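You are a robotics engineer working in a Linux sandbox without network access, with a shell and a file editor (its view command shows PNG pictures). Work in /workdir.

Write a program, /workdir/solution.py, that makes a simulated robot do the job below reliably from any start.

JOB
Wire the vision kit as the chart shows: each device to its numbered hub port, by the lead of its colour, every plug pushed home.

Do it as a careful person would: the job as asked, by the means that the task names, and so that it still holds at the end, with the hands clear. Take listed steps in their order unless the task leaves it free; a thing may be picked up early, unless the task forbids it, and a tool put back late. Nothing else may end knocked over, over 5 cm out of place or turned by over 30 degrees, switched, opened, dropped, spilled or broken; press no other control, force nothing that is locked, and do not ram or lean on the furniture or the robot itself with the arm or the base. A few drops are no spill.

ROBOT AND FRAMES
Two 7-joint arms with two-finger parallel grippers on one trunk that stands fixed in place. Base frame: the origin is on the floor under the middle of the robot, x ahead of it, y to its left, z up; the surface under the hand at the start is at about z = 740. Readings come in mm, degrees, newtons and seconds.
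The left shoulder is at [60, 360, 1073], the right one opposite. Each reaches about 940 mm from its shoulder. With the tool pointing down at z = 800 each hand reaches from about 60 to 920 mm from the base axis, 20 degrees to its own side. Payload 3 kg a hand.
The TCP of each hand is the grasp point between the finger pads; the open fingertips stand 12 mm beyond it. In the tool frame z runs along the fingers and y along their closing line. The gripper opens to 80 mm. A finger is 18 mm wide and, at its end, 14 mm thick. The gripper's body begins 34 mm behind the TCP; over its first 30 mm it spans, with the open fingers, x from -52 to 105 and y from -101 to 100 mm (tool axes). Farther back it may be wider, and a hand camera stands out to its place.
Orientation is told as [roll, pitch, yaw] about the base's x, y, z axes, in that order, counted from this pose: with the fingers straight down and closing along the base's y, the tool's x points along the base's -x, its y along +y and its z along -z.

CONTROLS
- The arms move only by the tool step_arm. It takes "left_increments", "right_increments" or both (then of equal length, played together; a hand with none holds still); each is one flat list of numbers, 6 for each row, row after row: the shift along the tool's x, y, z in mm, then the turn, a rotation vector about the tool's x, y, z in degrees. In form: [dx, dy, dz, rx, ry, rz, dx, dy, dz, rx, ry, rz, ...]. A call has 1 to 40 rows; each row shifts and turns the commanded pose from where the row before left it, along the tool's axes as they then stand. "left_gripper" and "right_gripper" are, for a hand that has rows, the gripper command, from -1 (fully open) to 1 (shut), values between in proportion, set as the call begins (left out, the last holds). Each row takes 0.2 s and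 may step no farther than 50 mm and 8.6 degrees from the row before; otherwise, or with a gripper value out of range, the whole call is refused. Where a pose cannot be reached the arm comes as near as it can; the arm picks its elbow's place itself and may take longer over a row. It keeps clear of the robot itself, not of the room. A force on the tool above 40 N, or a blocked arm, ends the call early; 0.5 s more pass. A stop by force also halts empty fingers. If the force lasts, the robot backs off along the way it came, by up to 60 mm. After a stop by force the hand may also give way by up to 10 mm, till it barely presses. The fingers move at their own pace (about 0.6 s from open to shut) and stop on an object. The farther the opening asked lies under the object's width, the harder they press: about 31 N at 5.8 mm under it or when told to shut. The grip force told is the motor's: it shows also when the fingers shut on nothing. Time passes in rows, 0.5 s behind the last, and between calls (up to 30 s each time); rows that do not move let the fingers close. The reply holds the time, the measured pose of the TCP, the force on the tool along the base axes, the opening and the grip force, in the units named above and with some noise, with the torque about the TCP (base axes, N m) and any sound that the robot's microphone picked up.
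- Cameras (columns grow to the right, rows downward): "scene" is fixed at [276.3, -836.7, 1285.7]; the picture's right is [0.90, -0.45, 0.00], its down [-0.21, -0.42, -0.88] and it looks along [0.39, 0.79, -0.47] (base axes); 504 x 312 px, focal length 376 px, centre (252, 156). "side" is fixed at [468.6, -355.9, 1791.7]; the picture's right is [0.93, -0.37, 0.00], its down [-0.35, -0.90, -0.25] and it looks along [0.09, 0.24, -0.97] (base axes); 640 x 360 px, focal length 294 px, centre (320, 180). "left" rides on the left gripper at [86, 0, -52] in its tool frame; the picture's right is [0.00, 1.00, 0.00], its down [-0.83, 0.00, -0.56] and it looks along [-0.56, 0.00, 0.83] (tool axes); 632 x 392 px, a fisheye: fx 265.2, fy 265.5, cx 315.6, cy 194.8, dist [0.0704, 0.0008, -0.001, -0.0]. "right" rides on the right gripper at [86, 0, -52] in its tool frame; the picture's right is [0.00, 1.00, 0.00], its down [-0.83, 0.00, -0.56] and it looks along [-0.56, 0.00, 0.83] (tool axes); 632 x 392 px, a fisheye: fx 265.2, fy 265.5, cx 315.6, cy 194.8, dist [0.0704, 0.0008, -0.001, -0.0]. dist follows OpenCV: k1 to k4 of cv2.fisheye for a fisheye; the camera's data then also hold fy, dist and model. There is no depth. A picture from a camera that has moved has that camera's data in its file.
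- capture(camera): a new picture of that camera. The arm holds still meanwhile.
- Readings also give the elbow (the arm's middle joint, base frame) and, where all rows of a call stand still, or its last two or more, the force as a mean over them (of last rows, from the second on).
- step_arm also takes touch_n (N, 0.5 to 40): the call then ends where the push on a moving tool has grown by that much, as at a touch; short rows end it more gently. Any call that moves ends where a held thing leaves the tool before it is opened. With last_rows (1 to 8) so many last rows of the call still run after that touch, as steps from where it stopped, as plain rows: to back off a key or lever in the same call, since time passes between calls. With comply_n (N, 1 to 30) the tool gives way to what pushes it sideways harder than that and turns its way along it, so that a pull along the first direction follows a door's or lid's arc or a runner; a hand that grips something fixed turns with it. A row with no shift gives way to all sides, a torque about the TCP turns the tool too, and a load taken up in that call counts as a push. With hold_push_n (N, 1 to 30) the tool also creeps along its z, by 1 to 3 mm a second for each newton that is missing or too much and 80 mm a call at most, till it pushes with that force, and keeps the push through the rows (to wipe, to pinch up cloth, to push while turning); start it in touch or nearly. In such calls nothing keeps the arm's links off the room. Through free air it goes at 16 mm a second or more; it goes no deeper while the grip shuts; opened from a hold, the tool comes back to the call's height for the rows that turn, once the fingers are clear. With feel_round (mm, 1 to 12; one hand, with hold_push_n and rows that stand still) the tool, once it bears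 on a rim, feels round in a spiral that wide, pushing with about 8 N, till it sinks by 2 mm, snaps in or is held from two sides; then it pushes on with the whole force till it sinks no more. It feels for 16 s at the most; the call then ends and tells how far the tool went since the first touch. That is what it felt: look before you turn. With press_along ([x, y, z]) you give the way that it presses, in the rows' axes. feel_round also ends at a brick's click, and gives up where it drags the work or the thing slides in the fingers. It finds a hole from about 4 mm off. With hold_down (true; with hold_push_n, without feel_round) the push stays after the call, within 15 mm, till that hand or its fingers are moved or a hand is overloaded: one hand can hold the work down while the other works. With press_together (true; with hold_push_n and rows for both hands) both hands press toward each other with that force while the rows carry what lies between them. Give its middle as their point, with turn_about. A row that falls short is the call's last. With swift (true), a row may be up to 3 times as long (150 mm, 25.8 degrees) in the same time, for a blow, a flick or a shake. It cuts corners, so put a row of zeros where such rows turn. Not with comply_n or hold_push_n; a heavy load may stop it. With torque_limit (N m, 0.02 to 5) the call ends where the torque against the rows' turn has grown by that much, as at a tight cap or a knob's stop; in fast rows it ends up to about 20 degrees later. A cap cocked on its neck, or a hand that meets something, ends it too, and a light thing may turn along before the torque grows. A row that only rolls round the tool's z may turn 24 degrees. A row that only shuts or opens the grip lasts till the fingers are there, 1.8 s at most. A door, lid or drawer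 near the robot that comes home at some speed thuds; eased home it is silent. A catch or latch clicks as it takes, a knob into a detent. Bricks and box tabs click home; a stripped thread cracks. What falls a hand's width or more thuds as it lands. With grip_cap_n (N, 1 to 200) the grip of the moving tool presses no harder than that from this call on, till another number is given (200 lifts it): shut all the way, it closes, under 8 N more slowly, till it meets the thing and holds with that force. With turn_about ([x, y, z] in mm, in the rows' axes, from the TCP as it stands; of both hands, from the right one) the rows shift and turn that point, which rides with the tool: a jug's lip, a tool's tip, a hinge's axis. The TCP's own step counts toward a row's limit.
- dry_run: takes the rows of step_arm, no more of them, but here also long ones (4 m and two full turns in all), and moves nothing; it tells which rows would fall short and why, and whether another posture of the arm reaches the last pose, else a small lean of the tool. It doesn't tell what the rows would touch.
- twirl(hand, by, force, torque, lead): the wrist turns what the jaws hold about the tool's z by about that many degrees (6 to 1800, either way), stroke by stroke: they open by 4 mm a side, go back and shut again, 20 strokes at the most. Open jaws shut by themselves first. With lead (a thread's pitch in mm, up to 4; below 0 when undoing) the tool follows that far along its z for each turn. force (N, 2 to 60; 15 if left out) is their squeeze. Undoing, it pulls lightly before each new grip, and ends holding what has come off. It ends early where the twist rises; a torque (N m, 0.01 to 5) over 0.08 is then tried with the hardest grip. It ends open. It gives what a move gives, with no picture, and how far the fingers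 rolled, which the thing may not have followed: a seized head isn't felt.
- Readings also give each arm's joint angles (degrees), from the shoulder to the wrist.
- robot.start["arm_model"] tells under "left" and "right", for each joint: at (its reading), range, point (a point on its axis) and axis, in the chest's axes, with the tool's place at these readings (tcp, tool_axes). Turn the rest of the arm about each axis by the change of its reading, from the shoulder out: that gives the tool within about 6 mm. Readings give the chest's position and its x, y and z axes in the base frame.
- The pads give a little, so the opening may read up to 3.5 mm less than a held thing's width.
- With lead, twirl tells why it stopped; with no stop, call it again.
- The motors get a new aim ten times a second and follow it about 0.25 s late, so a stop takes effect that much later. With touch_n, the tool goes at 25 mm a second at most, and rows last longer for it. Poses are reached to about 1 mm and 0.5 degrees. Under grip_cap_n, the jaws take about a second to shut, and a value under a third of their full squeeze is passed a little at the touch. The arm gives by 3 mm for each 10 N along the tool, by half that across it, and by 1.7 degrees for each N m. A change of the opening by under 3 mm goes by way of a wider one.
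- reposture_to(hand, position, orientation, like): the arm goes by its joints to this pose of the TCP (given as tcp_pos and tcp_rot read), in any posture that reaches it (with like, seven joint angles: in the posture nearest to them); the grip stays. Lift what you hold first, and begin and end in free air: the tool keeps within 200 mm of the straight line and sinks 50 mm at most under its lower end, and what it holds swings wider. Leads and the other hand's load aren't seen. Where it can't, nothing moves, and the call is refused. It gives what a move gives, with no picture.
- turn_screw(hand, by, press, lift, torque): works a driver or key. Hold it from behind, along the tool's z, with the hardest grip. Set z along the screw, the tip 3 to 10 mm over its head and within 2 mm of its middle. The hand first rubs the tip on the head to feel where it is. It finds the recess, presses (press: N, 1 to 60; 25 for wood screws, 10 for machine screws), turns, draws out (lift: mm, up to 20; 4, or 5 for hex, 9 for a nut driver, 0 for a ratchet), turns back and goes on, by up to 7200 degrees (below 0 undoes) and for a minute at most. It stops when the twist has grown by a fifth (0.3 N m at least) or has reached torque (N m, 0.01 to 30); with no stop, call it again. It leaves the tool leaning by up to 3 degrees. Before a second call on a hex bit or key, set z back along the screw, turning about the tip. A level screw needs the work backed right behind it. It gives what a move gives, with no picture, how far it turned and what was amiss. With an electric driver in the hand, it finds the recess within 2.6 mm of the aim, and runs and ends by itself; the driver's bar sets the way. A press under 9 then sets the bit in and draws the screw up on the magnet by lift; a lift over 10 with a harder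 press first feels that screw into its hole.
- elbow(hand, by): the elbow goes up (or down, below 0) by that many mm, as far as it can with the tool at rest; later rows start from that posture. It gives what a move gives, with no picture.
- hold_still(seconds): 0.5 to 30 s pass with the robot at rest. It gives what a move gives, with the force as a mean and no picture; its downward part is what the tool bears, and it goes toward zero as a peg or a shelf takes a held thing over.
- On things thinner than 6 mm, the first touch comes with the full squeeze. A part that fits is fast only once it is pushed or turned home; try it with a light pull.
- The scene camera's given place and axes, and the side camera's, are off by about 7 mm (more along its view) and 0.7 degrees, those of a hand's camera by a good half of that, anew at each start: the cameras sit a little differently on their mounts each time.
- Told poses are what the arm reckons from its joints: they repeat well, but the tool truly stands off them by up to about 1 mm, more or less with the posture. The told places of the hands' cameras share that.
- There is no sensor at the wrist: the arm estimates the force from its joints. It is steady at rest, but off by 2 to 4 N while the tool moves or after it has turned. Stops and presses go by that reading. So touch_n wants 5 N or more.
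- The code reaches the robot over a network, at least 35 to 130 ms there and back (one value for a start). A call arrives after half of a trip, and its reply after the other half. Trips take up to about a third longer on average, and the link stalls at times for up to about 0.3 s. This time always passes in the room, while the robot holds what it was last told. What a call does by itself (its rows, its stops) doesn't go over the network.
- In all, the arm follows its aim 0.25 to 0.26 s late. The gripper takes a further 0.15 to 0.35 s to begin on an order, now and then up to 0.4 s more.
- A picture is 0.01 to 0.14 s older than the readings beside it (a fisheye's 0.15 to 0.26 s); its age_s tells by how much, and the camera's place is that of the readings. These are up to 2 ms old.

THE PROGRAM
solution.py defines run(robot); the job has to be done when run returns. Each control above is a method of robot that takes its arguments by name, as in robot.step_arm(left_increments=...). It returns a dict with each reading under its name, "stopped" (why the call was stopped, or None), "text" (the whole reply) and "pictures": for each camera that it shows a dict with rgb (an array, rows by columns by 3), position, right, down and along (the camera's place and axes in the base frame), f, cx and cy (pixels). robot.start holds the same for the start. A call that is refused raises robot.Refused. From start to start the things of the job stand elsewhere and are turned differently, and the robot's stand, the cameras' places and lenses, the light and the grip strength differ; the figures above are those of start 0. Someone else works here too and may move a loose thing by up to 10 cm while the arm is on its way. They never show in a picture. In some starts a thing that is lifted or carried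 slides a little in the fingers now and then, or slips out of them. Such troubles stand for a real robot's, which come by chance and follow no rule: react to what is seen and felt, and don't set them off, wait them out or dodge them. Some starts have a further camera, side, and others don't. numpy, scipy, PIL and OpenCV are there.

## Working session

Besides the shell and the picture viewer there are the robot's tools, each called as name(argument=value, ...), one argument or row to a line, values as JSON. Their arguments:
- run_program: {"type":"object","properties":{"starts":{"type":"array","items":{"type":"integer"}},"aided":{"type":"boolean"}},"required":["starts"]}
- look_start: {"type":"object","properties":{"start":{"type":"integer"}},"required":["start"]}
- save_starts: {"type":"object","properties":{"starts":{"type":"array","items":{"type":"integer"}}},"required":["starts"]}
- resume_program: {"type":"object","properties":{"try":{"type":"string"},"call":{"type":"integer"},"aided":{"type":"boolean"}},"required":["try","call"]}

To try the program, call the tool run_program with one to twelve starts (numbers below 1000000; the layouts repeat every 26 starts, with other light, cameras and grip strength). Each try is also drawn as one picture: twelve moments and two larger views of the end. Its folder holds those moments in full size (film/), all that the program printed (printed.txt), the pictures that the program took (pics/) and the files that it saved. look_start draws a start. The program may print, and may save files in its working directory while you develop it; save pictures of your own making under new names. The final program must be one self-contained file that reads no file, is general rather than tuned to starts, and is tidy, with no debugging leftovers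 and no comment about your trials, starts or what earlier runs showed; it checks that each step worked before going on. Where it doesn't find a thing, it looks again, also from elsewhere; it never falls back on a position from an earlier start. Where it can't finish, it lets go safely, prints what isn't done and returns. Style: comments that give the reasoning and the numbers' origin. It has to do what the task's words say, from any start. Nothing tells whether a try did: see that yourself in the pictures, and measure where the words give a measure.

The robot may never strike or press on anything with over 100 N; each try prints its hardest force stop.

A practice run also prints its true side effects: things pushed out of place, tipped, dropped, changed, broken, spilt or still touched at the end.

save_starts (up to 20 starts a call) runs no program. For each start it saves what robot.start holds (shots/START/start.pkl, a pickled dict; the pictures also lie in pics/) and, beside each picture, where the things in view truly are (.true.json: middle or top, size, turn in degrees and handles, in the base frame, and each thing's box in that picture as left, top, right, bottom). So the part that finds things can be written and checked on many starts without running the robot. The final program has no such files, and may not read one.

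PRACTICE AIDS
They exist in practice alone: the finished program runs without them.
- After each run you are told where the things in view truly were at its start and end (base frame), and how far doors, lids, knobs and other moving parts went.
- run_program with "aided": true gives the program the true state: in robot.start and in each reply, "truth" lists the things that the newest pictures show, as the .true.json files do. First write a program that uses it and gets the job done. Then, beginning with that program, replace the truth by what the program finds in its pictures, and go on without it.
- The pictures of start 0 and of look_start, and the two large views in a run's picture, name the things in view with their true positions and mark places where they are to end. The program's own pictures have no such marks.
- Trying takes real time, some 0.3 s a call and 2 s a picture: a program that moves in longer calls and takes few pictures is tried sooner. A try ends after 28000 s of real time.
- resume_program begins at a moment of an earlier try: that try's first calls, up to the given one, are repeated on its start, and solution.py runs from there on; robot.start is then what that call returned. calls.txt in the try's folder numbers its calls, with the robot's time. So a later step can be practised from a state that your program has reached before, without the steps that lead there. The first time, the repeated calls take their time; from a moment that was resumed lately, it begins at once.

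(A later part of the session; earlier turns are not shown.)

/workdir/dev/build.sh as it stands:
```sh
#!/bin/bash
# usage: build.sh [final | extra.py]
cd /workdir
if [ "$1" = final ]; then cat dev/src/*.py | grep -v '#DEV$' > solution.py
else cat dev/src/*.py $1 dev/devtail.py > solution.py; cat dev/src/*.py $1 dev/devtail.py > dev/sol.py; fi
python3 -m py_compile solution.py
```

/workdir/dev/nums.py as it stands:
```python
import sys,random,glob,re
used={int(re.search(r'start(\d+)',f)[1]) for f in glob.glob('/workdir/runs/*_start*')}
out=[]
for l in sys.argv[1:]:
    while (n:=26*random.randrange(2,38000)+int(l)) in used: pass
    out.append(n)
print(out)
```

```bash
cd /workdir/dev; cat src/70_plan.py
```

```text
# --------------------------------------------------------------------------------------------
# Choosing an action
# --------------------------------------------------------------------------------------------

CARRY_Z = 80.0      # a held plug clears the seated ones and their cords, which are 52 mm high
AISLE_X = -70.0     # the hand, facing the kit, can run along the row here
SWEEP_Z = 200.0     # a trailing cord clears what lies on the table
ARC = 370.0         # a hanging lead's length from plug to plug; its middle stays a little bent
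HANG_Z = ARC + 70   # a lead that hangs from one plug clears the wired cords
TRAIL = 280.0       # how far aside the twin of a plug at SWEEP_Z trails, on a sagging cord
STAND_OFF = 17.0    # from the seat to where a plug is lowered: its pin, and 7.5 mm of doubt
RELEASE_OPENING = 20.0    # frees a plug, and still fits between its neighbours at the hub
SPAN = ARC - 20     # the farthest that a plug is taken from its seated twin
MIDDLE = 34         # which of a followed cord's points, 5 mm apart, is the lead's middle
SIDE_LIMIT = 570.0  # no plug is laid nearer than this to the table's ends, at 640

# Where a lead can wait for its turn, by its device's y: the place where its plugs touch down,
# and where its middle is then drawn to. That is 250 mm off, so that its legs trail taut.
LANES = {340: ((0, 535), (-250, 535)),
         255: ((-50, 290), (-255, 425)),
         170: ((-50, 120), (-255, 255))}

# pose and opening of the hand; held: the plug's pose in the tool frame, None for a cord.
Grasp = namedtuple("Grasp", "cost hand pose opening held")
# route: the hand's poses after the grasp; socket: where they lead, None for the table;
# release: the opening to let go with; action: the name of the method that made the plan.
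Plan = namedtuple("Plan", "cost plug grasp route socket release action",
                  defaults=[None, RELEASE_OPENING, None])
# hoist: whether the whole lead is lifted by the plug, rather than its twin left to trail.
Task = namedtuple("Task", "cost plug socket hoist")


def cheapest(choices):
    return min(filter(None, choices), key=lambda choice: choice.cost, default=None)


def lowest(tilt):
    """The TCP's height with the fingertips 1.4 mm above the table, clear of the arm's error."""
    return 1.4 + FINGERTIP * np.cos(np.radians(tilt)) + 9 * abs(np.sin(np.radians(tilt)))


def jaw_boxes(opening):
    """The fingers and the room that they sweep as they shut."""
    boxes = finger_boxes(opening)[1::2]
    boxes[:, 0, 1] = -boxes[:, 1, 1]
    return boxes


def along(poses, shift=12, angle=8):
    """Closely spaced poses on the way through these."""
    return [step for first, last in itertools.pairwise(poses)
            for step in first.steps_to(last, shift, angle)]


def cord_heading(plug, k):
    """The way toward the plug at the k-th point of its cord."""
    return heading(plug.cord[k - 2] - plug.cord[k + 2])


def knee(plug):
    """Where the plug's stiff leg meets the lead's middle bend, 150 mm down the cord."""
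    cord = np.vstack([plug.pose.at, plug.cord[:31]])
    return cord[-1] + unit(cord[-1] - cord[0]) * 5 * (32 - len(cord))


def is_left(plug, plugs):
    """Whether this plug must go to the left of its twin if the lead is not to curl.

    Followed from the left plug, the cord bends counterclockwise. If too little of it is seen,
    the plugs' own places decide.
    """
    def bend(end):
        cord = np.vstack([end.pose.at, end.cord[:55:3]])
        return wrap(np.diff(heading(np.diff(cord, axis=0)))).sum()

    score = bend(plug)
    for twin in plugs:
        if twin is not plug:
            left = plug.pose.axes[:, 1] + twin.pose.axes[:, 1] + Y / 2
            splay = wrap(heading(plug.pose.axes[:, 0]) - heading(twin.pose.axes[:, 0]))
            score += splay - bend(twin) + 40 * np.sign((plug.pose.at - twin.pose.at) @ left)
    return score > 0


def spine(plug, cord_points):
    """Points along a plug and the first stretch of its cord, with the radius at each."""
    axis = plug.pose.outer(lattice(range(-20, 21, 5), [0], [0]))
    points = np.vstack([axis, plug.cord[:cord_points]])
    radii = np.where(length(points - plug.pose.at) < 8, PLUG_HALF[1], CORD_RADIUS)
    return np.column_stack([points, radii])


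class Clutter:
    """Bits of lead that the hand has to mind."""

    def __init__(self, *bits):
        bits = np.vstack([np.zeros((0, 4)), *bits])
        self.points, self.radii = bits[:, :3], bits[:, 3]
        self.tree = cKDTree(bits[:, :2])

    def room(self, places):
        """The distance from places to the nearest bit, seen from above."""
        return self.tree.query(places[..., :2])[0]

    def pressed(self, pose, boxes, margin, depth=0.0):
        """How many bits the boxes push down by more than `depth` as they sink to the pose."""
        near = self.tree.query_ball_point(pose.at[:2], 1.3 * np.abs(boxes[..., :2]).max() + 15)
        swollen = boxes + (self.radii[near] + margin)[:, None, None, None] * [[-1], [1]]
        enter, leave = ray_span(pose.inner(self.points[near])[:, None], -pose.axes[2], swollen)
        return np.sum((leave > np.maximum(enter, depth)).any(1))

    def lies_on(self, pose):
        """Whether a cord runs over the plug at that pose, so that it would be lifted too."""
        x, y, z = pose.inner(self.points).T
        return np.sum((x > BOOT_END) & (x < PLUG_HALF[0] + 4) & (np.abs(y) < 6) & (z > 4)) > 3


class Planner:
    """Finds the cheapest next action for one lead.

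    Costs are weights, not measurements: 1 is a slight extra risk, 5 is one more action.
    """

    def __init__(self, job, leads, colour):
        self.job, self.colour = job, colour
        self.lead, self.shifts = leads[colour], job.shifts[colour]
        self.fixed = np.array([*KIT_BOXES, *(PLUG_BOX + seat_of(socket) for socket in job.seated)])
        self.anchors = [socket for socket in job.wiring[colour] if socket in job.seated]
        self.sockets = sorted(job.empty_sockets(colour), key=SOCKETS.get)
        self.plugs = self.lead.plugs[:len(self.sockets)]
        self.others = [lead for lead in leads.values() if lead.colour != colour]
        self.other_bits = Clutter(*(lead.bits for lead in self.others))
        device_y = DEVICES[job.wiring[colour][0]]
        self.lane = np.multiply(LANES[abs(device_y)], [1, np.sign(device_y)])

    def best(self):
        """Do what is due if that can be done well; else bring the lead to where it can."""
        plans = []
        if self.anchors:
            actions = {self.plug_in: 0, self.lay: 5, self.tow: 6}
            # Undoing a plug is the last resort, but comes nearer with each fruitless shift.
            if plan := self.hang_anew():
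                plans.append(plan._replace(cost=16 - 2 * len(self.shifts)))
        elif self.colour in self.job.in_the_way:
            actions = {self.set_aside: 0, self.tow: 5, self.lay: 6}
        else:
            actions = {self.plug_in: 0, self.lay: 5, self.tow: 6,
                       self.set_aside: self.lifting_cost()}
        tasks = sorted(map(self.task, self.plugs), key=lambda task: task.cost)
        for (action, cost), task in itertools.product(actions.items(), tasks):
            cost += tasks[0].cost if action == self.set_aside else task.cost
            cost += 2 * self.shifts.count(action.__name__)    # what didn't help is not repeated
            if all(plan.cost > cost for plan in plans) and (plan := action(task)):
                plans.append(plan._replace(cost=plan.cost + cost, action=action.__name__))
        log("    plans", [(round(float(t.cost), 1), t.socket, t.hoist) for t in tasks], [(round(float(p.cost), 1), dev_kind(p), int(p.plug.pose.at[1])) for p in plans])  #DEV
        return cheapest(plans)

    def make_way(self):
        """The plan to set the lead aside for another, if it can be taken well and has room."""
        if self.anchors or self.shifts or self.other_bits.room(np.linspace(*self.lane)).min() < 40:
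            return None
        plan = cheapest(self.set_aside(self.task(plug)) for plug in self.plugs)
        return plan._replace(action="make_way") if plan and plan.cost < 4 else None

    def lifting_cost(self):
        """The cost of setting aside the lead whose turn it is, by what lies across it."""
        loose_ends = [len(self.job.empty_sockets(other.colour))
                      for other in self.others if self.lead.lies_under(other.colour)]
        if 0 in loose_ends:
            return 15    # lifted, its bend would hook the wired cord and pull that out
        behind = any(plug.pose.at[0] > 10 and knee(plug)[0] > -40 for plug in self.plugs)
        if (behind or 2 in loose_ends) and not self.shifts:
            return -4    # dragged, it would snag on the devices or take the loose lead along
        return 7

    def twin_side(self, socket):
        """Which way along y the lead's other socket lies."""
        return np.sign(sum(SOCKETS[end] - SOCKETS[socket] for end in self.job.wiring[self.colour]))

    def task(self, plug):
        """Where that plug is to go, and how, so that its twin comes to lie in the open."""
        if self.anchors:
            return Task(0, plug, self.sockets[0], False)
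        socket = self.sockets[1 if is_left(plug, self.plugs) else 0]
        goal, side = SOCKETS[socket], self.twin_side(socket)
        room = self.other_bits.room
        # A hoisted plug swings, so it may come down anywhere along this stretch.
        spots = lattice([-150], goal + side * np.arange(140, TRAIL, 20))
        tasks = [Task(2 + np.maximum(50 - room(spots), 0).mean() / 4, plug, socket, True)]
        for x, y, _ in (twin.pose.at for twin in self.plugs if twin is not plug):
            # The twin can trail if it lies in front of the kit, on the side where it belongs.
            aside = side * (y - goal)
            if aside > 120 and x < (10 if aside < TRAIL else -10):
                spots = lattice([x], goal + side * np.linspace(min(aside, TRAIL), aside, 20))
                tasks.append(Task(max(35 - room(spots).min(), 0) / 8, plug, socket, False))
        return cheapest(tasks)

    def clutter(self, plug, cord_points=12):
        """All that lies about, without this plug and the first stretch of its cord."""
        stretch, own = Clutter(spine(plug, cord_points)), self.lead.bits
        bits = [own[stretch.room(own) > 8], *(lead.bits for lead in self.others)]
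        for twin in (spine(twin, 20) for twin in self.plugs if twin is not plug):
            # Where the other end touches this one, one colour can't show which is on top.
            twin[:, 2] = np.maximum(twin[:, 2], plug.pose.at[2] + PLUG_HALF[2])
            bits += [twin[stretch.room(twin) <= 8]] * 3
        return Clutter(*bits)

    def fits(self, hand, poses, opening, margin=4.0):
        """Whether the arm reaches all poses, with the hand clear of the kit and seated plugs."""
        boxes = np.concatenate([HAND_BOXES, finger_boxes(opening)])
        return all(hand.reaches(pose) and gap(pose, boxes, self.fixed) >= margin for pose in poses)

    def landing_cost(self, hand, pose, opening, clutter):
        """The cost of lowering the hand to the table at that pose; infinite if it can't be."""
        jaws = jaw_boxes(opening)
        if not self.fits(hand, [pose], opening):
            return np.inf
        caught = clutter.pressed(pose, jaws, 1.0) + clutter.pressed(pose, HAND_BOXES, 0, 20) / 3
        column = (pose.at_height(z) for z in range(35, 140, 20))
        if caught > 2 + self.job.daring or not self.fits(hand, column, opening):
            return np.inf
        return (caught / 3 + min(clutter.pressed(pose, jaws, 5.0) / 15, 1)
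                + min(clutter.pressed(pose, HAND_BOXES, 0, 6) / 30, 1.5)
                + 0.7 * (not self.fits(hand, [pose], opening, 8.0)))

    def grasps(self, options, clutter):
        """Those of the (cost, pose, opening, held) options that a hand can take, cheapest first."""
        grasps = []
        for (cost, pose, opening, held), hand in itertools.product(options, self.job.hands):
            cost += self.landing_cost(hand, pose, opening, clutter)
            cost += 0.3 * (hand is not self.job.hand)
            # If a lead still lies where it was taken before, that grasp did no good.
            cost += sum(1.5 + 1.5 * (length(pose.turn_to(tried)) < 8)
                        for tried in self.job.tried if length(pose.at - tried.at) < 10)
            if cost < np.inf:
                grasps.append(Grasp(cost, hand, pose, opening, held))
        return sorted(grasps, key=lambda grasp: grasp.cost)

    def plug_grasps(self, plug, clutter, tilts, facings, ahead):
        """Grasps after which the plug's middle lies so far ahead of the TCP.

        Shutting fingers turn a plug that lies askew, and it slides forward by 0 to 7 mm.
        """
        options = []
        yaw = heading(plug.pose.axes[:, 0])
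        for tilt, facing, skew, play in itertools.product(
                tilts, facings, (0, -12, 12, -24, 24, -36, 36, -48, 48), (13, 7)):
            slide = np.interp(abs(skew), (12, 25, 35), (0, 2, 3.5))
            at = plug.pose.at - (ahead - slide) * turn(yaw * Z)[:, 0]
            at[2] = lowest(tilt) + max(at[2] - PLUG_HALF[2] - 0.5, 0)
            pose = tool_pose(at, yaw + facing + skew, tilt)
            square = plug_pose(at - (lowest(tilt) - PLUG_HALF[2]) * Z, yaw + skew) @ Pose(ahead * X)
            cost = abs(skew / 34) ** 3 + (wrap(yaw + facing + skew) / 110) ** 2 + 0.5 * (play < 10)
            options.append((cost + 0.1 * tilts.index(tilt), pose,
                            2 * PLUG_HALF[1] + play + 0.42 * abs(skew), pose.inverse() @ square))
        return self.grasps(options, clutter)

    def seating(self, hand, held, socket):
        """The hand's pose when the held plug is home, or None if it doesn't fit there.

        At the tall lights the hand is rolled outward till its block passes beside them.
        """
        roll = -32 * np.sign(SOCKETS[socket]) * socket.startswith("LIGHT")
        home = Pose(seat_of(socket), turn(roll * X)) @ held.inverse()
        return home if self.fits(hand, [home], RELEASE_OPENING, 1.5) else None

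    def plug_in(self, task):
        """Take the plug straight to its socket.

        With the fingers swung forward by 25 to 28 degrees the gripper stays behind the kit's
        face, and the camera still clears the table.
        """
        plug, socket, clutter = task.plug, task.socket, self.clutter(task.plug)
        if abs(plug.pose.axes[2, 0]) > 0.1 or (clutter.lies_on(plug.pose) and not self.job.daring):
            return None
        for tilt, ahead in ((25, 8.5), (28, 10.5)):
            best = None
            for grasp in self.plug_grasps(plug, clutter, [tilt], [0], ahead):
                if best and best.cost <= grasp.cost:
                    break
                if home := self.seating(grasp.hand, grasp.held, socket):
                    best = cheapest([best, self.carrying(grasp, task, [], home)])
            if best:
                return best
        return None

    def hang_anew(self):
        """Pull the seated plug out and hoist the lead; that draws its twin out of any corner."""
        socket, grasp = self.anchors[0], self.job.seated[self.anchors[0]]
        task, out = Task(0, seated_plug(socket), socket, True), grasp.pose.shifted(-30 * X)
        return cheapest(self.carrying(grasp._replace(hand=hand), task, [out], grasp.pose)
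                        for hand in (grasp.hand, *self.job.hands) if hand.reaches(grasp.pose))

    def paths(self, task, x, y):
        """Ways from above that place toward the task's socket, each with its cost.

        A hoisted lead is brought down in an arc, so that its other plug trails on a taut cord.
        A narrower arc is for an arm that can't reach so far aside.
        """
        goal, angles = SOCKETS[task.socket], np.radians([0, 22, 45, 67])
        if task.hoist:
            for width in (1.0, 0.85, 0.7, 0.55, 0.4):
                aside = self.twin_side(task.socket) * width * ARC * (1 - np.sin(angles))
                arc = zip(AISLE_X - 30 * np.cos(angles), goal + aside,
                          CARRY_Z + (HANG_Z - CARRY_Z) * np.cos(angles))
                yield 4 * (1 - width), [(-120, y, HANG_Z), *arc]
        elif self.anchors:
            yield 0, [(min(x, AISLE_X), y, CARRY_Z)]
        else:
            yield 0, [(-110, y, SWEEP_Z), (-110, goal, SWEEP_Z)]

    def carrying(self, grasp, task, first, home):
        """The plan to carry the plug from the grasp, by the first poses, to before its socket."""
        start, ready = [grasp.pose, *first][-1], home.shifted(-STAND_OFF * X)
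        for cost, places in self.paths(task, *start.at[:2]):
            places.append((AISLE_X, SOCKETS[task.socket], CARRY_Z))
            way = [start.at_height(min(places[0][2], TRAVEL_Z)),
                   *(Pose(at, grasp.held.axes.T) for at in places)]
            if self.fits(grasp.hand, along(way, 25), RELEASE_OPENING):
                route = [*first, *way, ready.at_height(CARRY_Z), ready]
                return Plan(grasp.cost + cost, task.plug, grasp, route, task.socket)
        return None

    def cord_grasps(self, plug, k, clutter):
        """Grasps of the cord at its k-th point behind the plug, where no finger treads on it."""
        at, yaw = plug.cord[k], cord_heading(plug, k)
        own, options = Clutter(self.lead.bits), []
        for tilt, facing, skew in lattice((0, 12), (0, 180), (0, -25, 25, -45, 45)):
            pose = tool_pose([*at[:2], max(lowest(tilt), at[2])], yaw + facing + skew, tilt)
            opening = 18 + 0.35 * abs(skew)
            trodden = own.pressed(pose, finger_boxes(opening)[:2], 0.0)
            options.append((abs(skew) / 50 + tilt / 30 + (wrap(yaw + facing + skew) / 130) ** 2
                            + min(trodden, 3), pose, opening, None))
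        return self.grasps(options, clutter)

    def legs_heading(self, plug, k):
        """Where the legs stand out when the lead hangs by that point: to the inside of its bend."""
        around = self.lead.bits[:, :3] - plug.cord[k]
        inside, way = heading(around[length(around) < 70].sum(0)), cord_heading(plug, k)
        return way + np.copysign(90, wrap(inside - way))

    def set_aside(self, task):
        """Lift the whole lead by its middle, or else by a plug, and lay it in its lane.

        Dragged there, it would hook the others. The hand draws back as it comes down, so that
        the plugs trail pointing at the kit and no loop stands up round a finger.
        """
        plug, (touch, end) = task.plug, self.lane
        # Each option: its cost, the grasp, the turn on the way, the height at which all hangs free.
        options = [(grasp.cost + abs(k - MIDDLE) / 3, grasp,
                    heading(touch - end) - self.legs_heading(plug, k), 215 + 5 * abs(k - MIDDLE))
                   for k in range(MIDDLE - 10, min(len(plug.cord) - 2, MIDDLE + 3))
                   for grasp in self.cord_grasps(plug, k, self.clutter(plug, k + 6))]
        for grasp in self.any_grasps(plug, self.clutter(plug)):
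            angle = heading(end - touch) - heading((grasp.pose @ grasp.held).axes[:, 0])
            options += [(grasp.cost + 4 + abs(askew) / 60, grasp, angle + askew, HANG_Z - 70)
                        for askew in (0, -45, 45, -90, 90)]
        for cost, grasp, angle, hanging in sorted(options, key=lambda option: option[0]):
            axes = turn(angle * Z) @ grasp.pose.axes
            route = [grasp.pose.at_height(hanging - 105), *(Pose(at, axes) for at in (
                (-140, grasp.pose.at[1], hanging + 45), (-140, touch[1], hanging + 45),
                (*touch, hanging + 15), (*(0.08 * touch + 0.92 * end), hanging / 2), (*end, 30),
                (*end, min(lowest(25), grasp.pose.at[2]))))]
            if self.fits(grasp.hand, along(route, 25), RELEASE_OPENING):
                log("      sort", hanging, angle)  #DEV
                return Plan(cost, plug, grasp, route, release=60)
        return None

    def spot_costs(self, socket, places, yaws, clutter):
        """How bad it would be to have the plug for that socket lie at these places and headings."""
        x, y, _ = places.T
        ways = np.column_stack([np.cos(np.radians(yaws)), np.sin(np.radians(yaws)), 0 * x])
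        room = np.minimum(clutter.room(places - 8 * ways), clutter.room(places + 15 * ways) + 12)
        # The gripper is 204 mm wide: the more a plug points aside, the farther out it must lie.
        too_near = x + 45 + 0.7 * np.minimum(np.abs(yaws), 90)
        costs = (np.maximum(40 - room, 0) / 6 + np.maximum(too_near, 0) / 15 + (yaws / 100) ** 2
                 + np.maximum(-170 - x, 0) / 25)
        for anchor in self.anchors:
            costs[length(places - seat_of(anchor)) > SPAN] = np.inf
        costs[np.abs(y) > SIDE_LIMIT] = np.inf
        seat = seat_of(socket)
        hands = [hand for hand in self.job.hands if hand.reaches(tool_pose(seat, 0, 25))]
        for k in np.flatnonzero(costs < np.inf):
            if not any(hand.reaches(tool_pose(places[k] - 25 * hand.side * Y, yaws[k] * 0.75, 25))
                       for hand in hands):
                costs[k] += 4 + abs(y[k] - seat[1]) / 60
        return costs

    def shift_costs(self, task, places, yaws, clutter):
        """The costs of shifting the plug there. If it sprang back before, it is to go farther."""
        shifts = length(places - task.plug.pose.at)
        too_short = 25 * (1 + min(len(self.shifts), 3)) - shifts
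        return (self.spot_costs(task.socket, places, yaws, clutter)
                + np.maximum(too_short, 0) / 12 + shifts / 150)

    def shift(self, plug, clutter, options):
        """The cheapest of the (cost, grasp, shift, turn) options that can be carried out."""
        wired = Clutter(*(lead.bits for lead in self.others
                          if not self.job.empty_sockets(lead.colour)))
        for cost, grasp, shift, angle in sorted(options, key=lambda option: option[0]):
            goal = Pose(grasp.pose.at + shift, turn(angle * Z) @ grasp.pose.axes)
            if cost + self.landing_cost(grasp.hand, goal, RELEASE_OPENING, clutter) == np.inf:
                continue
            # A cord that is towed across a wired one may scoop it up and pull its plugs out.
            crossed = (wired.pressed(pose.at_height(0), jaw_boxes(4), 0.0) > 2
                       for pose in along([grasp.pose, goal]))
            if not (grasp.held or self.job.daring) and any(crossed):
                continue
            # The lower a lead is carried, the less it lifts of what lies across it.
            for z in (25, 50, CARRY_Z):
                route = [grasp.pose.at_height(max(z, grasp.pose.at[2])), goal.at_height(z), goal]
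                way = along(route[:2])
                loads = [pose @ grasp.held for pose in way if grasp.held]
                if (self.fits(grasp.hand, way, RELEASE_OPENING)
                        and all(gap(load, PLUG_BOX[None], self.fixed) > 0 for load in loads)
                        and (z == CARRY_Z or all(clutter.pressed(pose, jaw_boxes(13), 2) < 3
                                                 for pose in way))):
                    return Plan(cost, plug, grasp, route)
        return None

    def any_grasps(self, plug, clutter):
        """A choice of grasps any way round, for a plug that is only to be shifted."""
        if abs(plug.pose.axes[2, 0]) > 0.6 or (clutter.lies_on(plug.pose) and not self.job.daring):
            return []
        grasps = self.plug_grasps(plug, clutter, [12, 25, 0], [0, 180], 4.0)
        return grasps[::len(grasps) // 8 + 1]

    def lay(self, task):
        """Lay the plug down where it is easier to take.

        However it is let go, a plug comes to point away from its knee, and one that is pushed
        toward the knee springs back.
        """
        clutter = self.clutter(task.plug)
        grasps = self.any_grasps(task.plug, clutter)
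        places = lattice(range(-190, -50, 15), task.plug.pose.at[1] + np.arange(-300, 301, 15),
                         [PLUG_HALF[2]])
        legs = places - knee(task.plug)
        pushed = length(task.plug.pose.at - knee(task.plug)) - length(legs)
        costs = self.shift_costs(task, places, heading(legs), clutter) + np.maximum(pushed, 0) / 25
        options = []
        for grasp, k in itertools.product(grasps, np.argsort(costs)[:150]):
            lying = grasp.pose @ grasp.held
            angle = wrap(heading(legs[k]) - heading(lying.axes[:, 0]))
            options += [(grasp.cost / 2 + costs[k] + abs(askew) / 30, grasp, places[k] - lying.at,
                         angle + askew) for askew in (0, -30, 30)]
        return self.shift(task.plug, clutter, options)

    def tow(self, task):
        """Draw a plug that the fingers can't get at into the open by its cord."""
        plug, plans = task.plug, []
        for k in range(3, min(len(plug.cord) - 2, 38), 3):
            at, clutter = plug.cord[k], self.clutter(plug, k + 10)
            grasps = self.cord_grasps(plug, k, clutter)
            if not grasps:
                continue
            leg = (plug.pose.at - at) * [1, 1, 0]
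            asides, lengths = lattice(range(-90, 91, 15), (35, 55, 80, 110)).T
            shifts = np.array([turn(aside * Z) @ unit(-leg) for aside in asides]) * lengths[:, None]
            # The stiff leg trails like a rod: it swings in behind the pull along a tractrix.
            swings = asides - 2 * np.degrees(np.arctan(
                np.tan(np.radians(asides / 2)) * np.exp(-lengths / (length(leg) + 40))))
            places = plug.pose.at - leg + shifts + [turn(swing * Z) @ leg for swing in swings]
            yaws = wrap(heading(plug.pose.axes[:, 0]) + swings)
            costs = (self.shift_costs(task, places, yaws, clutter) + (asides / 90) ** 2
                     + np.maximum(50 - BENCH_DEPTH - (at + shifts)[:, 0], 0) / 8)
            for anchor in self.anchors:
                # The rest of the cord must stay slack, or it pulls the seated plug out.
                costs[length(at + shifts - seat_of(anchor)) > CORD_LENGTH - 5 * k] = np.inf
            plans.append(self.shift(plug, clutter, [
                (grasp.cost + cost + k / 20, grasp, shift, swing)
                for grasp in grasps[:4] for cost, shift, swing in zip(costs, shifts, swings)]))
        return cheapest(plans)
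```

```bash
cd /workdir/dev; python3 - <<'E'
import cv2,numpy as np
ims=[cv2.convertScaleAbs(cv2.imread(f'../runs/037_start646002/pics/{n}_right.png'),alpha=1.4) for n in (586,588,593,595)]
cv2.imwrite('../view/a.png',np.vstack([np.hstack(ims[:2]),np.hstack(ims[2:])]))
E
```

```text
(no output)
```

View /workdir/view/a.png

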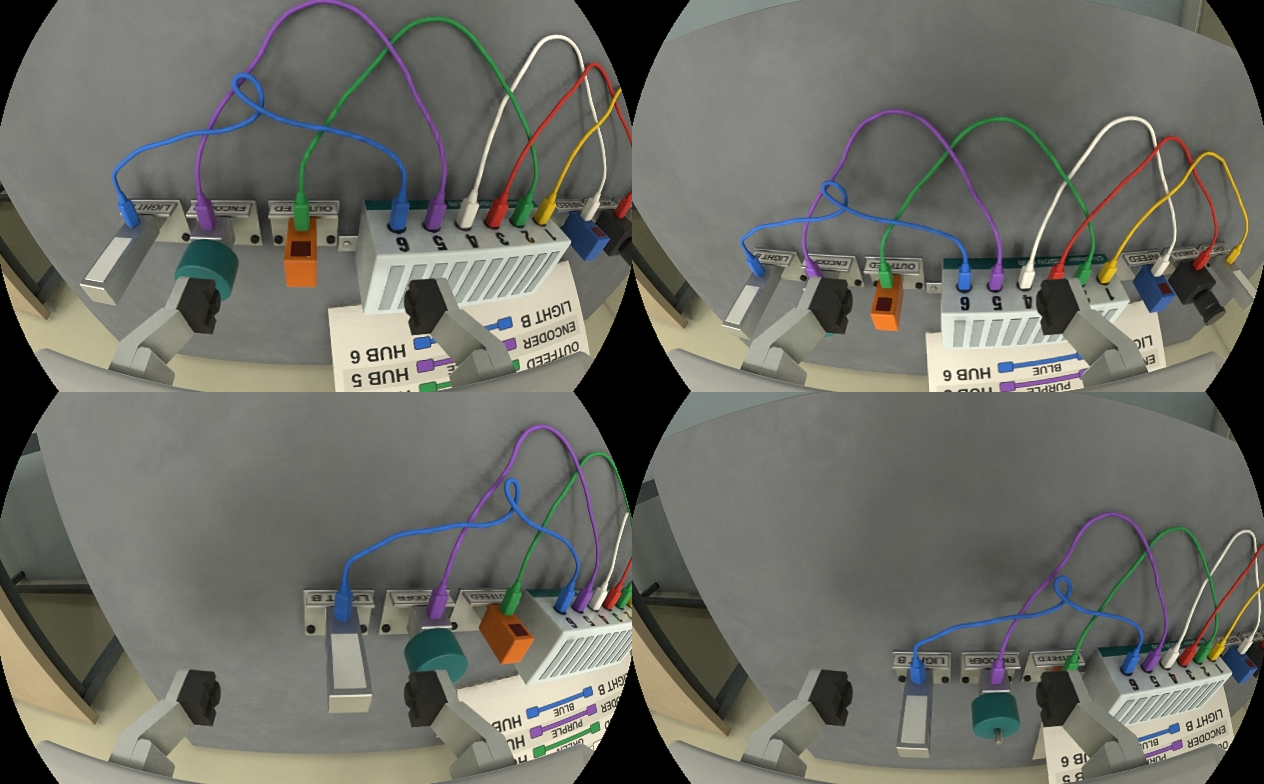

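```bash
cd /workdir/dev; cp -r src src_037; ./build.sh final; cd ..; wc -l solution.py; awk 'length>100' solution.py | wc -l; grep -n -i -E 'log\(|dev_|#DEV|truth|pickle|open\(|imwrite|trial|layout' solution.py; python3 - <<'E'
import ast,re,collections,builtins,symtable
src=open('/workdir/solution.py').read(); t=ast.parse(src)
words=collections.Counter(re.findall(r'[A-Za-z_]\w*',src))
for n in ast.walk(t):
    if isinstance(n,(ast.FunctionDef,ast.ClassDef)) and words[n.name]<2: print('unused',n.name)
loads={n.id for n in ast.walk(t) if isinstance(n,ast.Name) and isinstance(n.ctx,ast.Load)}
attrs={n.attr for n in ast.walk(t) if isinstance(n,ast.Attribute) and isinstance(n.ctx,ast.Load)}
for n in ast.walk(t):
    if isinstance(n,(ast.FunctionDef,ast.ClassDef)) and n.name not in loads|attrs and not n.name.startswith('__'): print('never loaded',n.name)
    if isinstance(n,ast.Attribute) and isinstance(n.ctx,ast.Store) and n.attr not in attrs: print('attr never read',n.attr)
top=symtable.symtable(src,'s','exec')
G={s.get_name() for s in top.get_symbols() if s.is_assigned() or s.is_imported()}
print('unused globals',G-loads)
def walk(tb):
    for s in tb.get_symbols():
        if s.is_global() and s.get_name() not in G and not hasattr(builtins,s.get_name()): print('undefined',s.get_name(),tb.get_name())
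    for c in tb.get_children(): walk(c)
walk(top)
for f in ast.walk(t):
    if isinstance(f,ast.FunctionDef):
        L={n.id for n in ast.walk(f) if isinstance(n,ast.Name) and isinstance(n.ctx,ast.Load)}
        S={n.id for n in ast.walk(f) if isinstance(n,ast.Name) and isinstance(n.ctx,ast.Store)}|{a.arg for a in f.args.args}
        if S-L-{'_','self'}: print('unused local',f.name,S-L-{'_','self'})
# blank-line check
L=src.split('\n')
for i,l in enumerate(L):
    if l.startswith('# -----') and not L[i-1].startswith('#'):
        k=0
        while L[i-1-k]=='': k+=1
        print(i+1,'blank before header',k)
E
grep -n '\bprint(' solution.py; cd dev; python3 nums.py 0 1 2 3 4 5 6 7 8 9 10 11; python3 nums.py 12 13 14 15 16 17 18 19 20 21 22 23; python3 nums.py 24 25
```

```text
1813 solution.py
0
582:    image = np.log(blur(np.max([v.brightness for v in views], axis=0), 0.7) + 8)
unused __matmul__
never loaded run
unused globals {'_', 'run'}
25 blank before header 1
111 blank before header 2
211 blank before header 2
401 blank before header 2
532 blank before header 3
648 blank before header 2
779 blank before header 2
964 blank before header 2
1437 blank before header 2
1801:            print("Not done:", ", ".join(missing) or "no lead is wired")
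1803:            print("All twelve plugs are home as the chart shows.")
1811:        print("Stopped:", trouble)
[626106, 876747, 807068, 199423, 377394, 610381, 959432, 593665, 316376, 225767, 637998, 779517]
[931462, 887029, 864878, 534133, 788362, 511645, 920678, 115771, 973486, 343247, 158960, 548701]
[267148, 5511]
```

```bash
cd /workdir/dev; python3 - <<'E'
s=open('src/30_hand.py').read().rstrip('\n')+'\n\n\n'
open('src/30_hand.py','w').write(s)
s=open('src/40_kit.py').read().lstrip('\n')
open('src/40_kit.py','w').write(s)
E
./build.sh final; cd ..; sed -n 524,534p solution.py; md5sum solution.py; cp solution.py dev/final_038.py
```

```text
        """Rise, and stand before the own shoulder, out of the other arm's way."""
        spot = self.kit.inverse() @ tool_pose(self.shoulder + [380, self.side * 50, -10])
        if length(self.pose().at - spot.at) > 10:
            self.rise()
            self.move(spot, speed=240)


# --------------------------------------------------------------------------------------------
# Finding the kit and calibrating the cameras
# --------------------------------------------------------------------------------------------

81c0cd3f97b1d1526bb07dd82dae46e0  solution.py
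```

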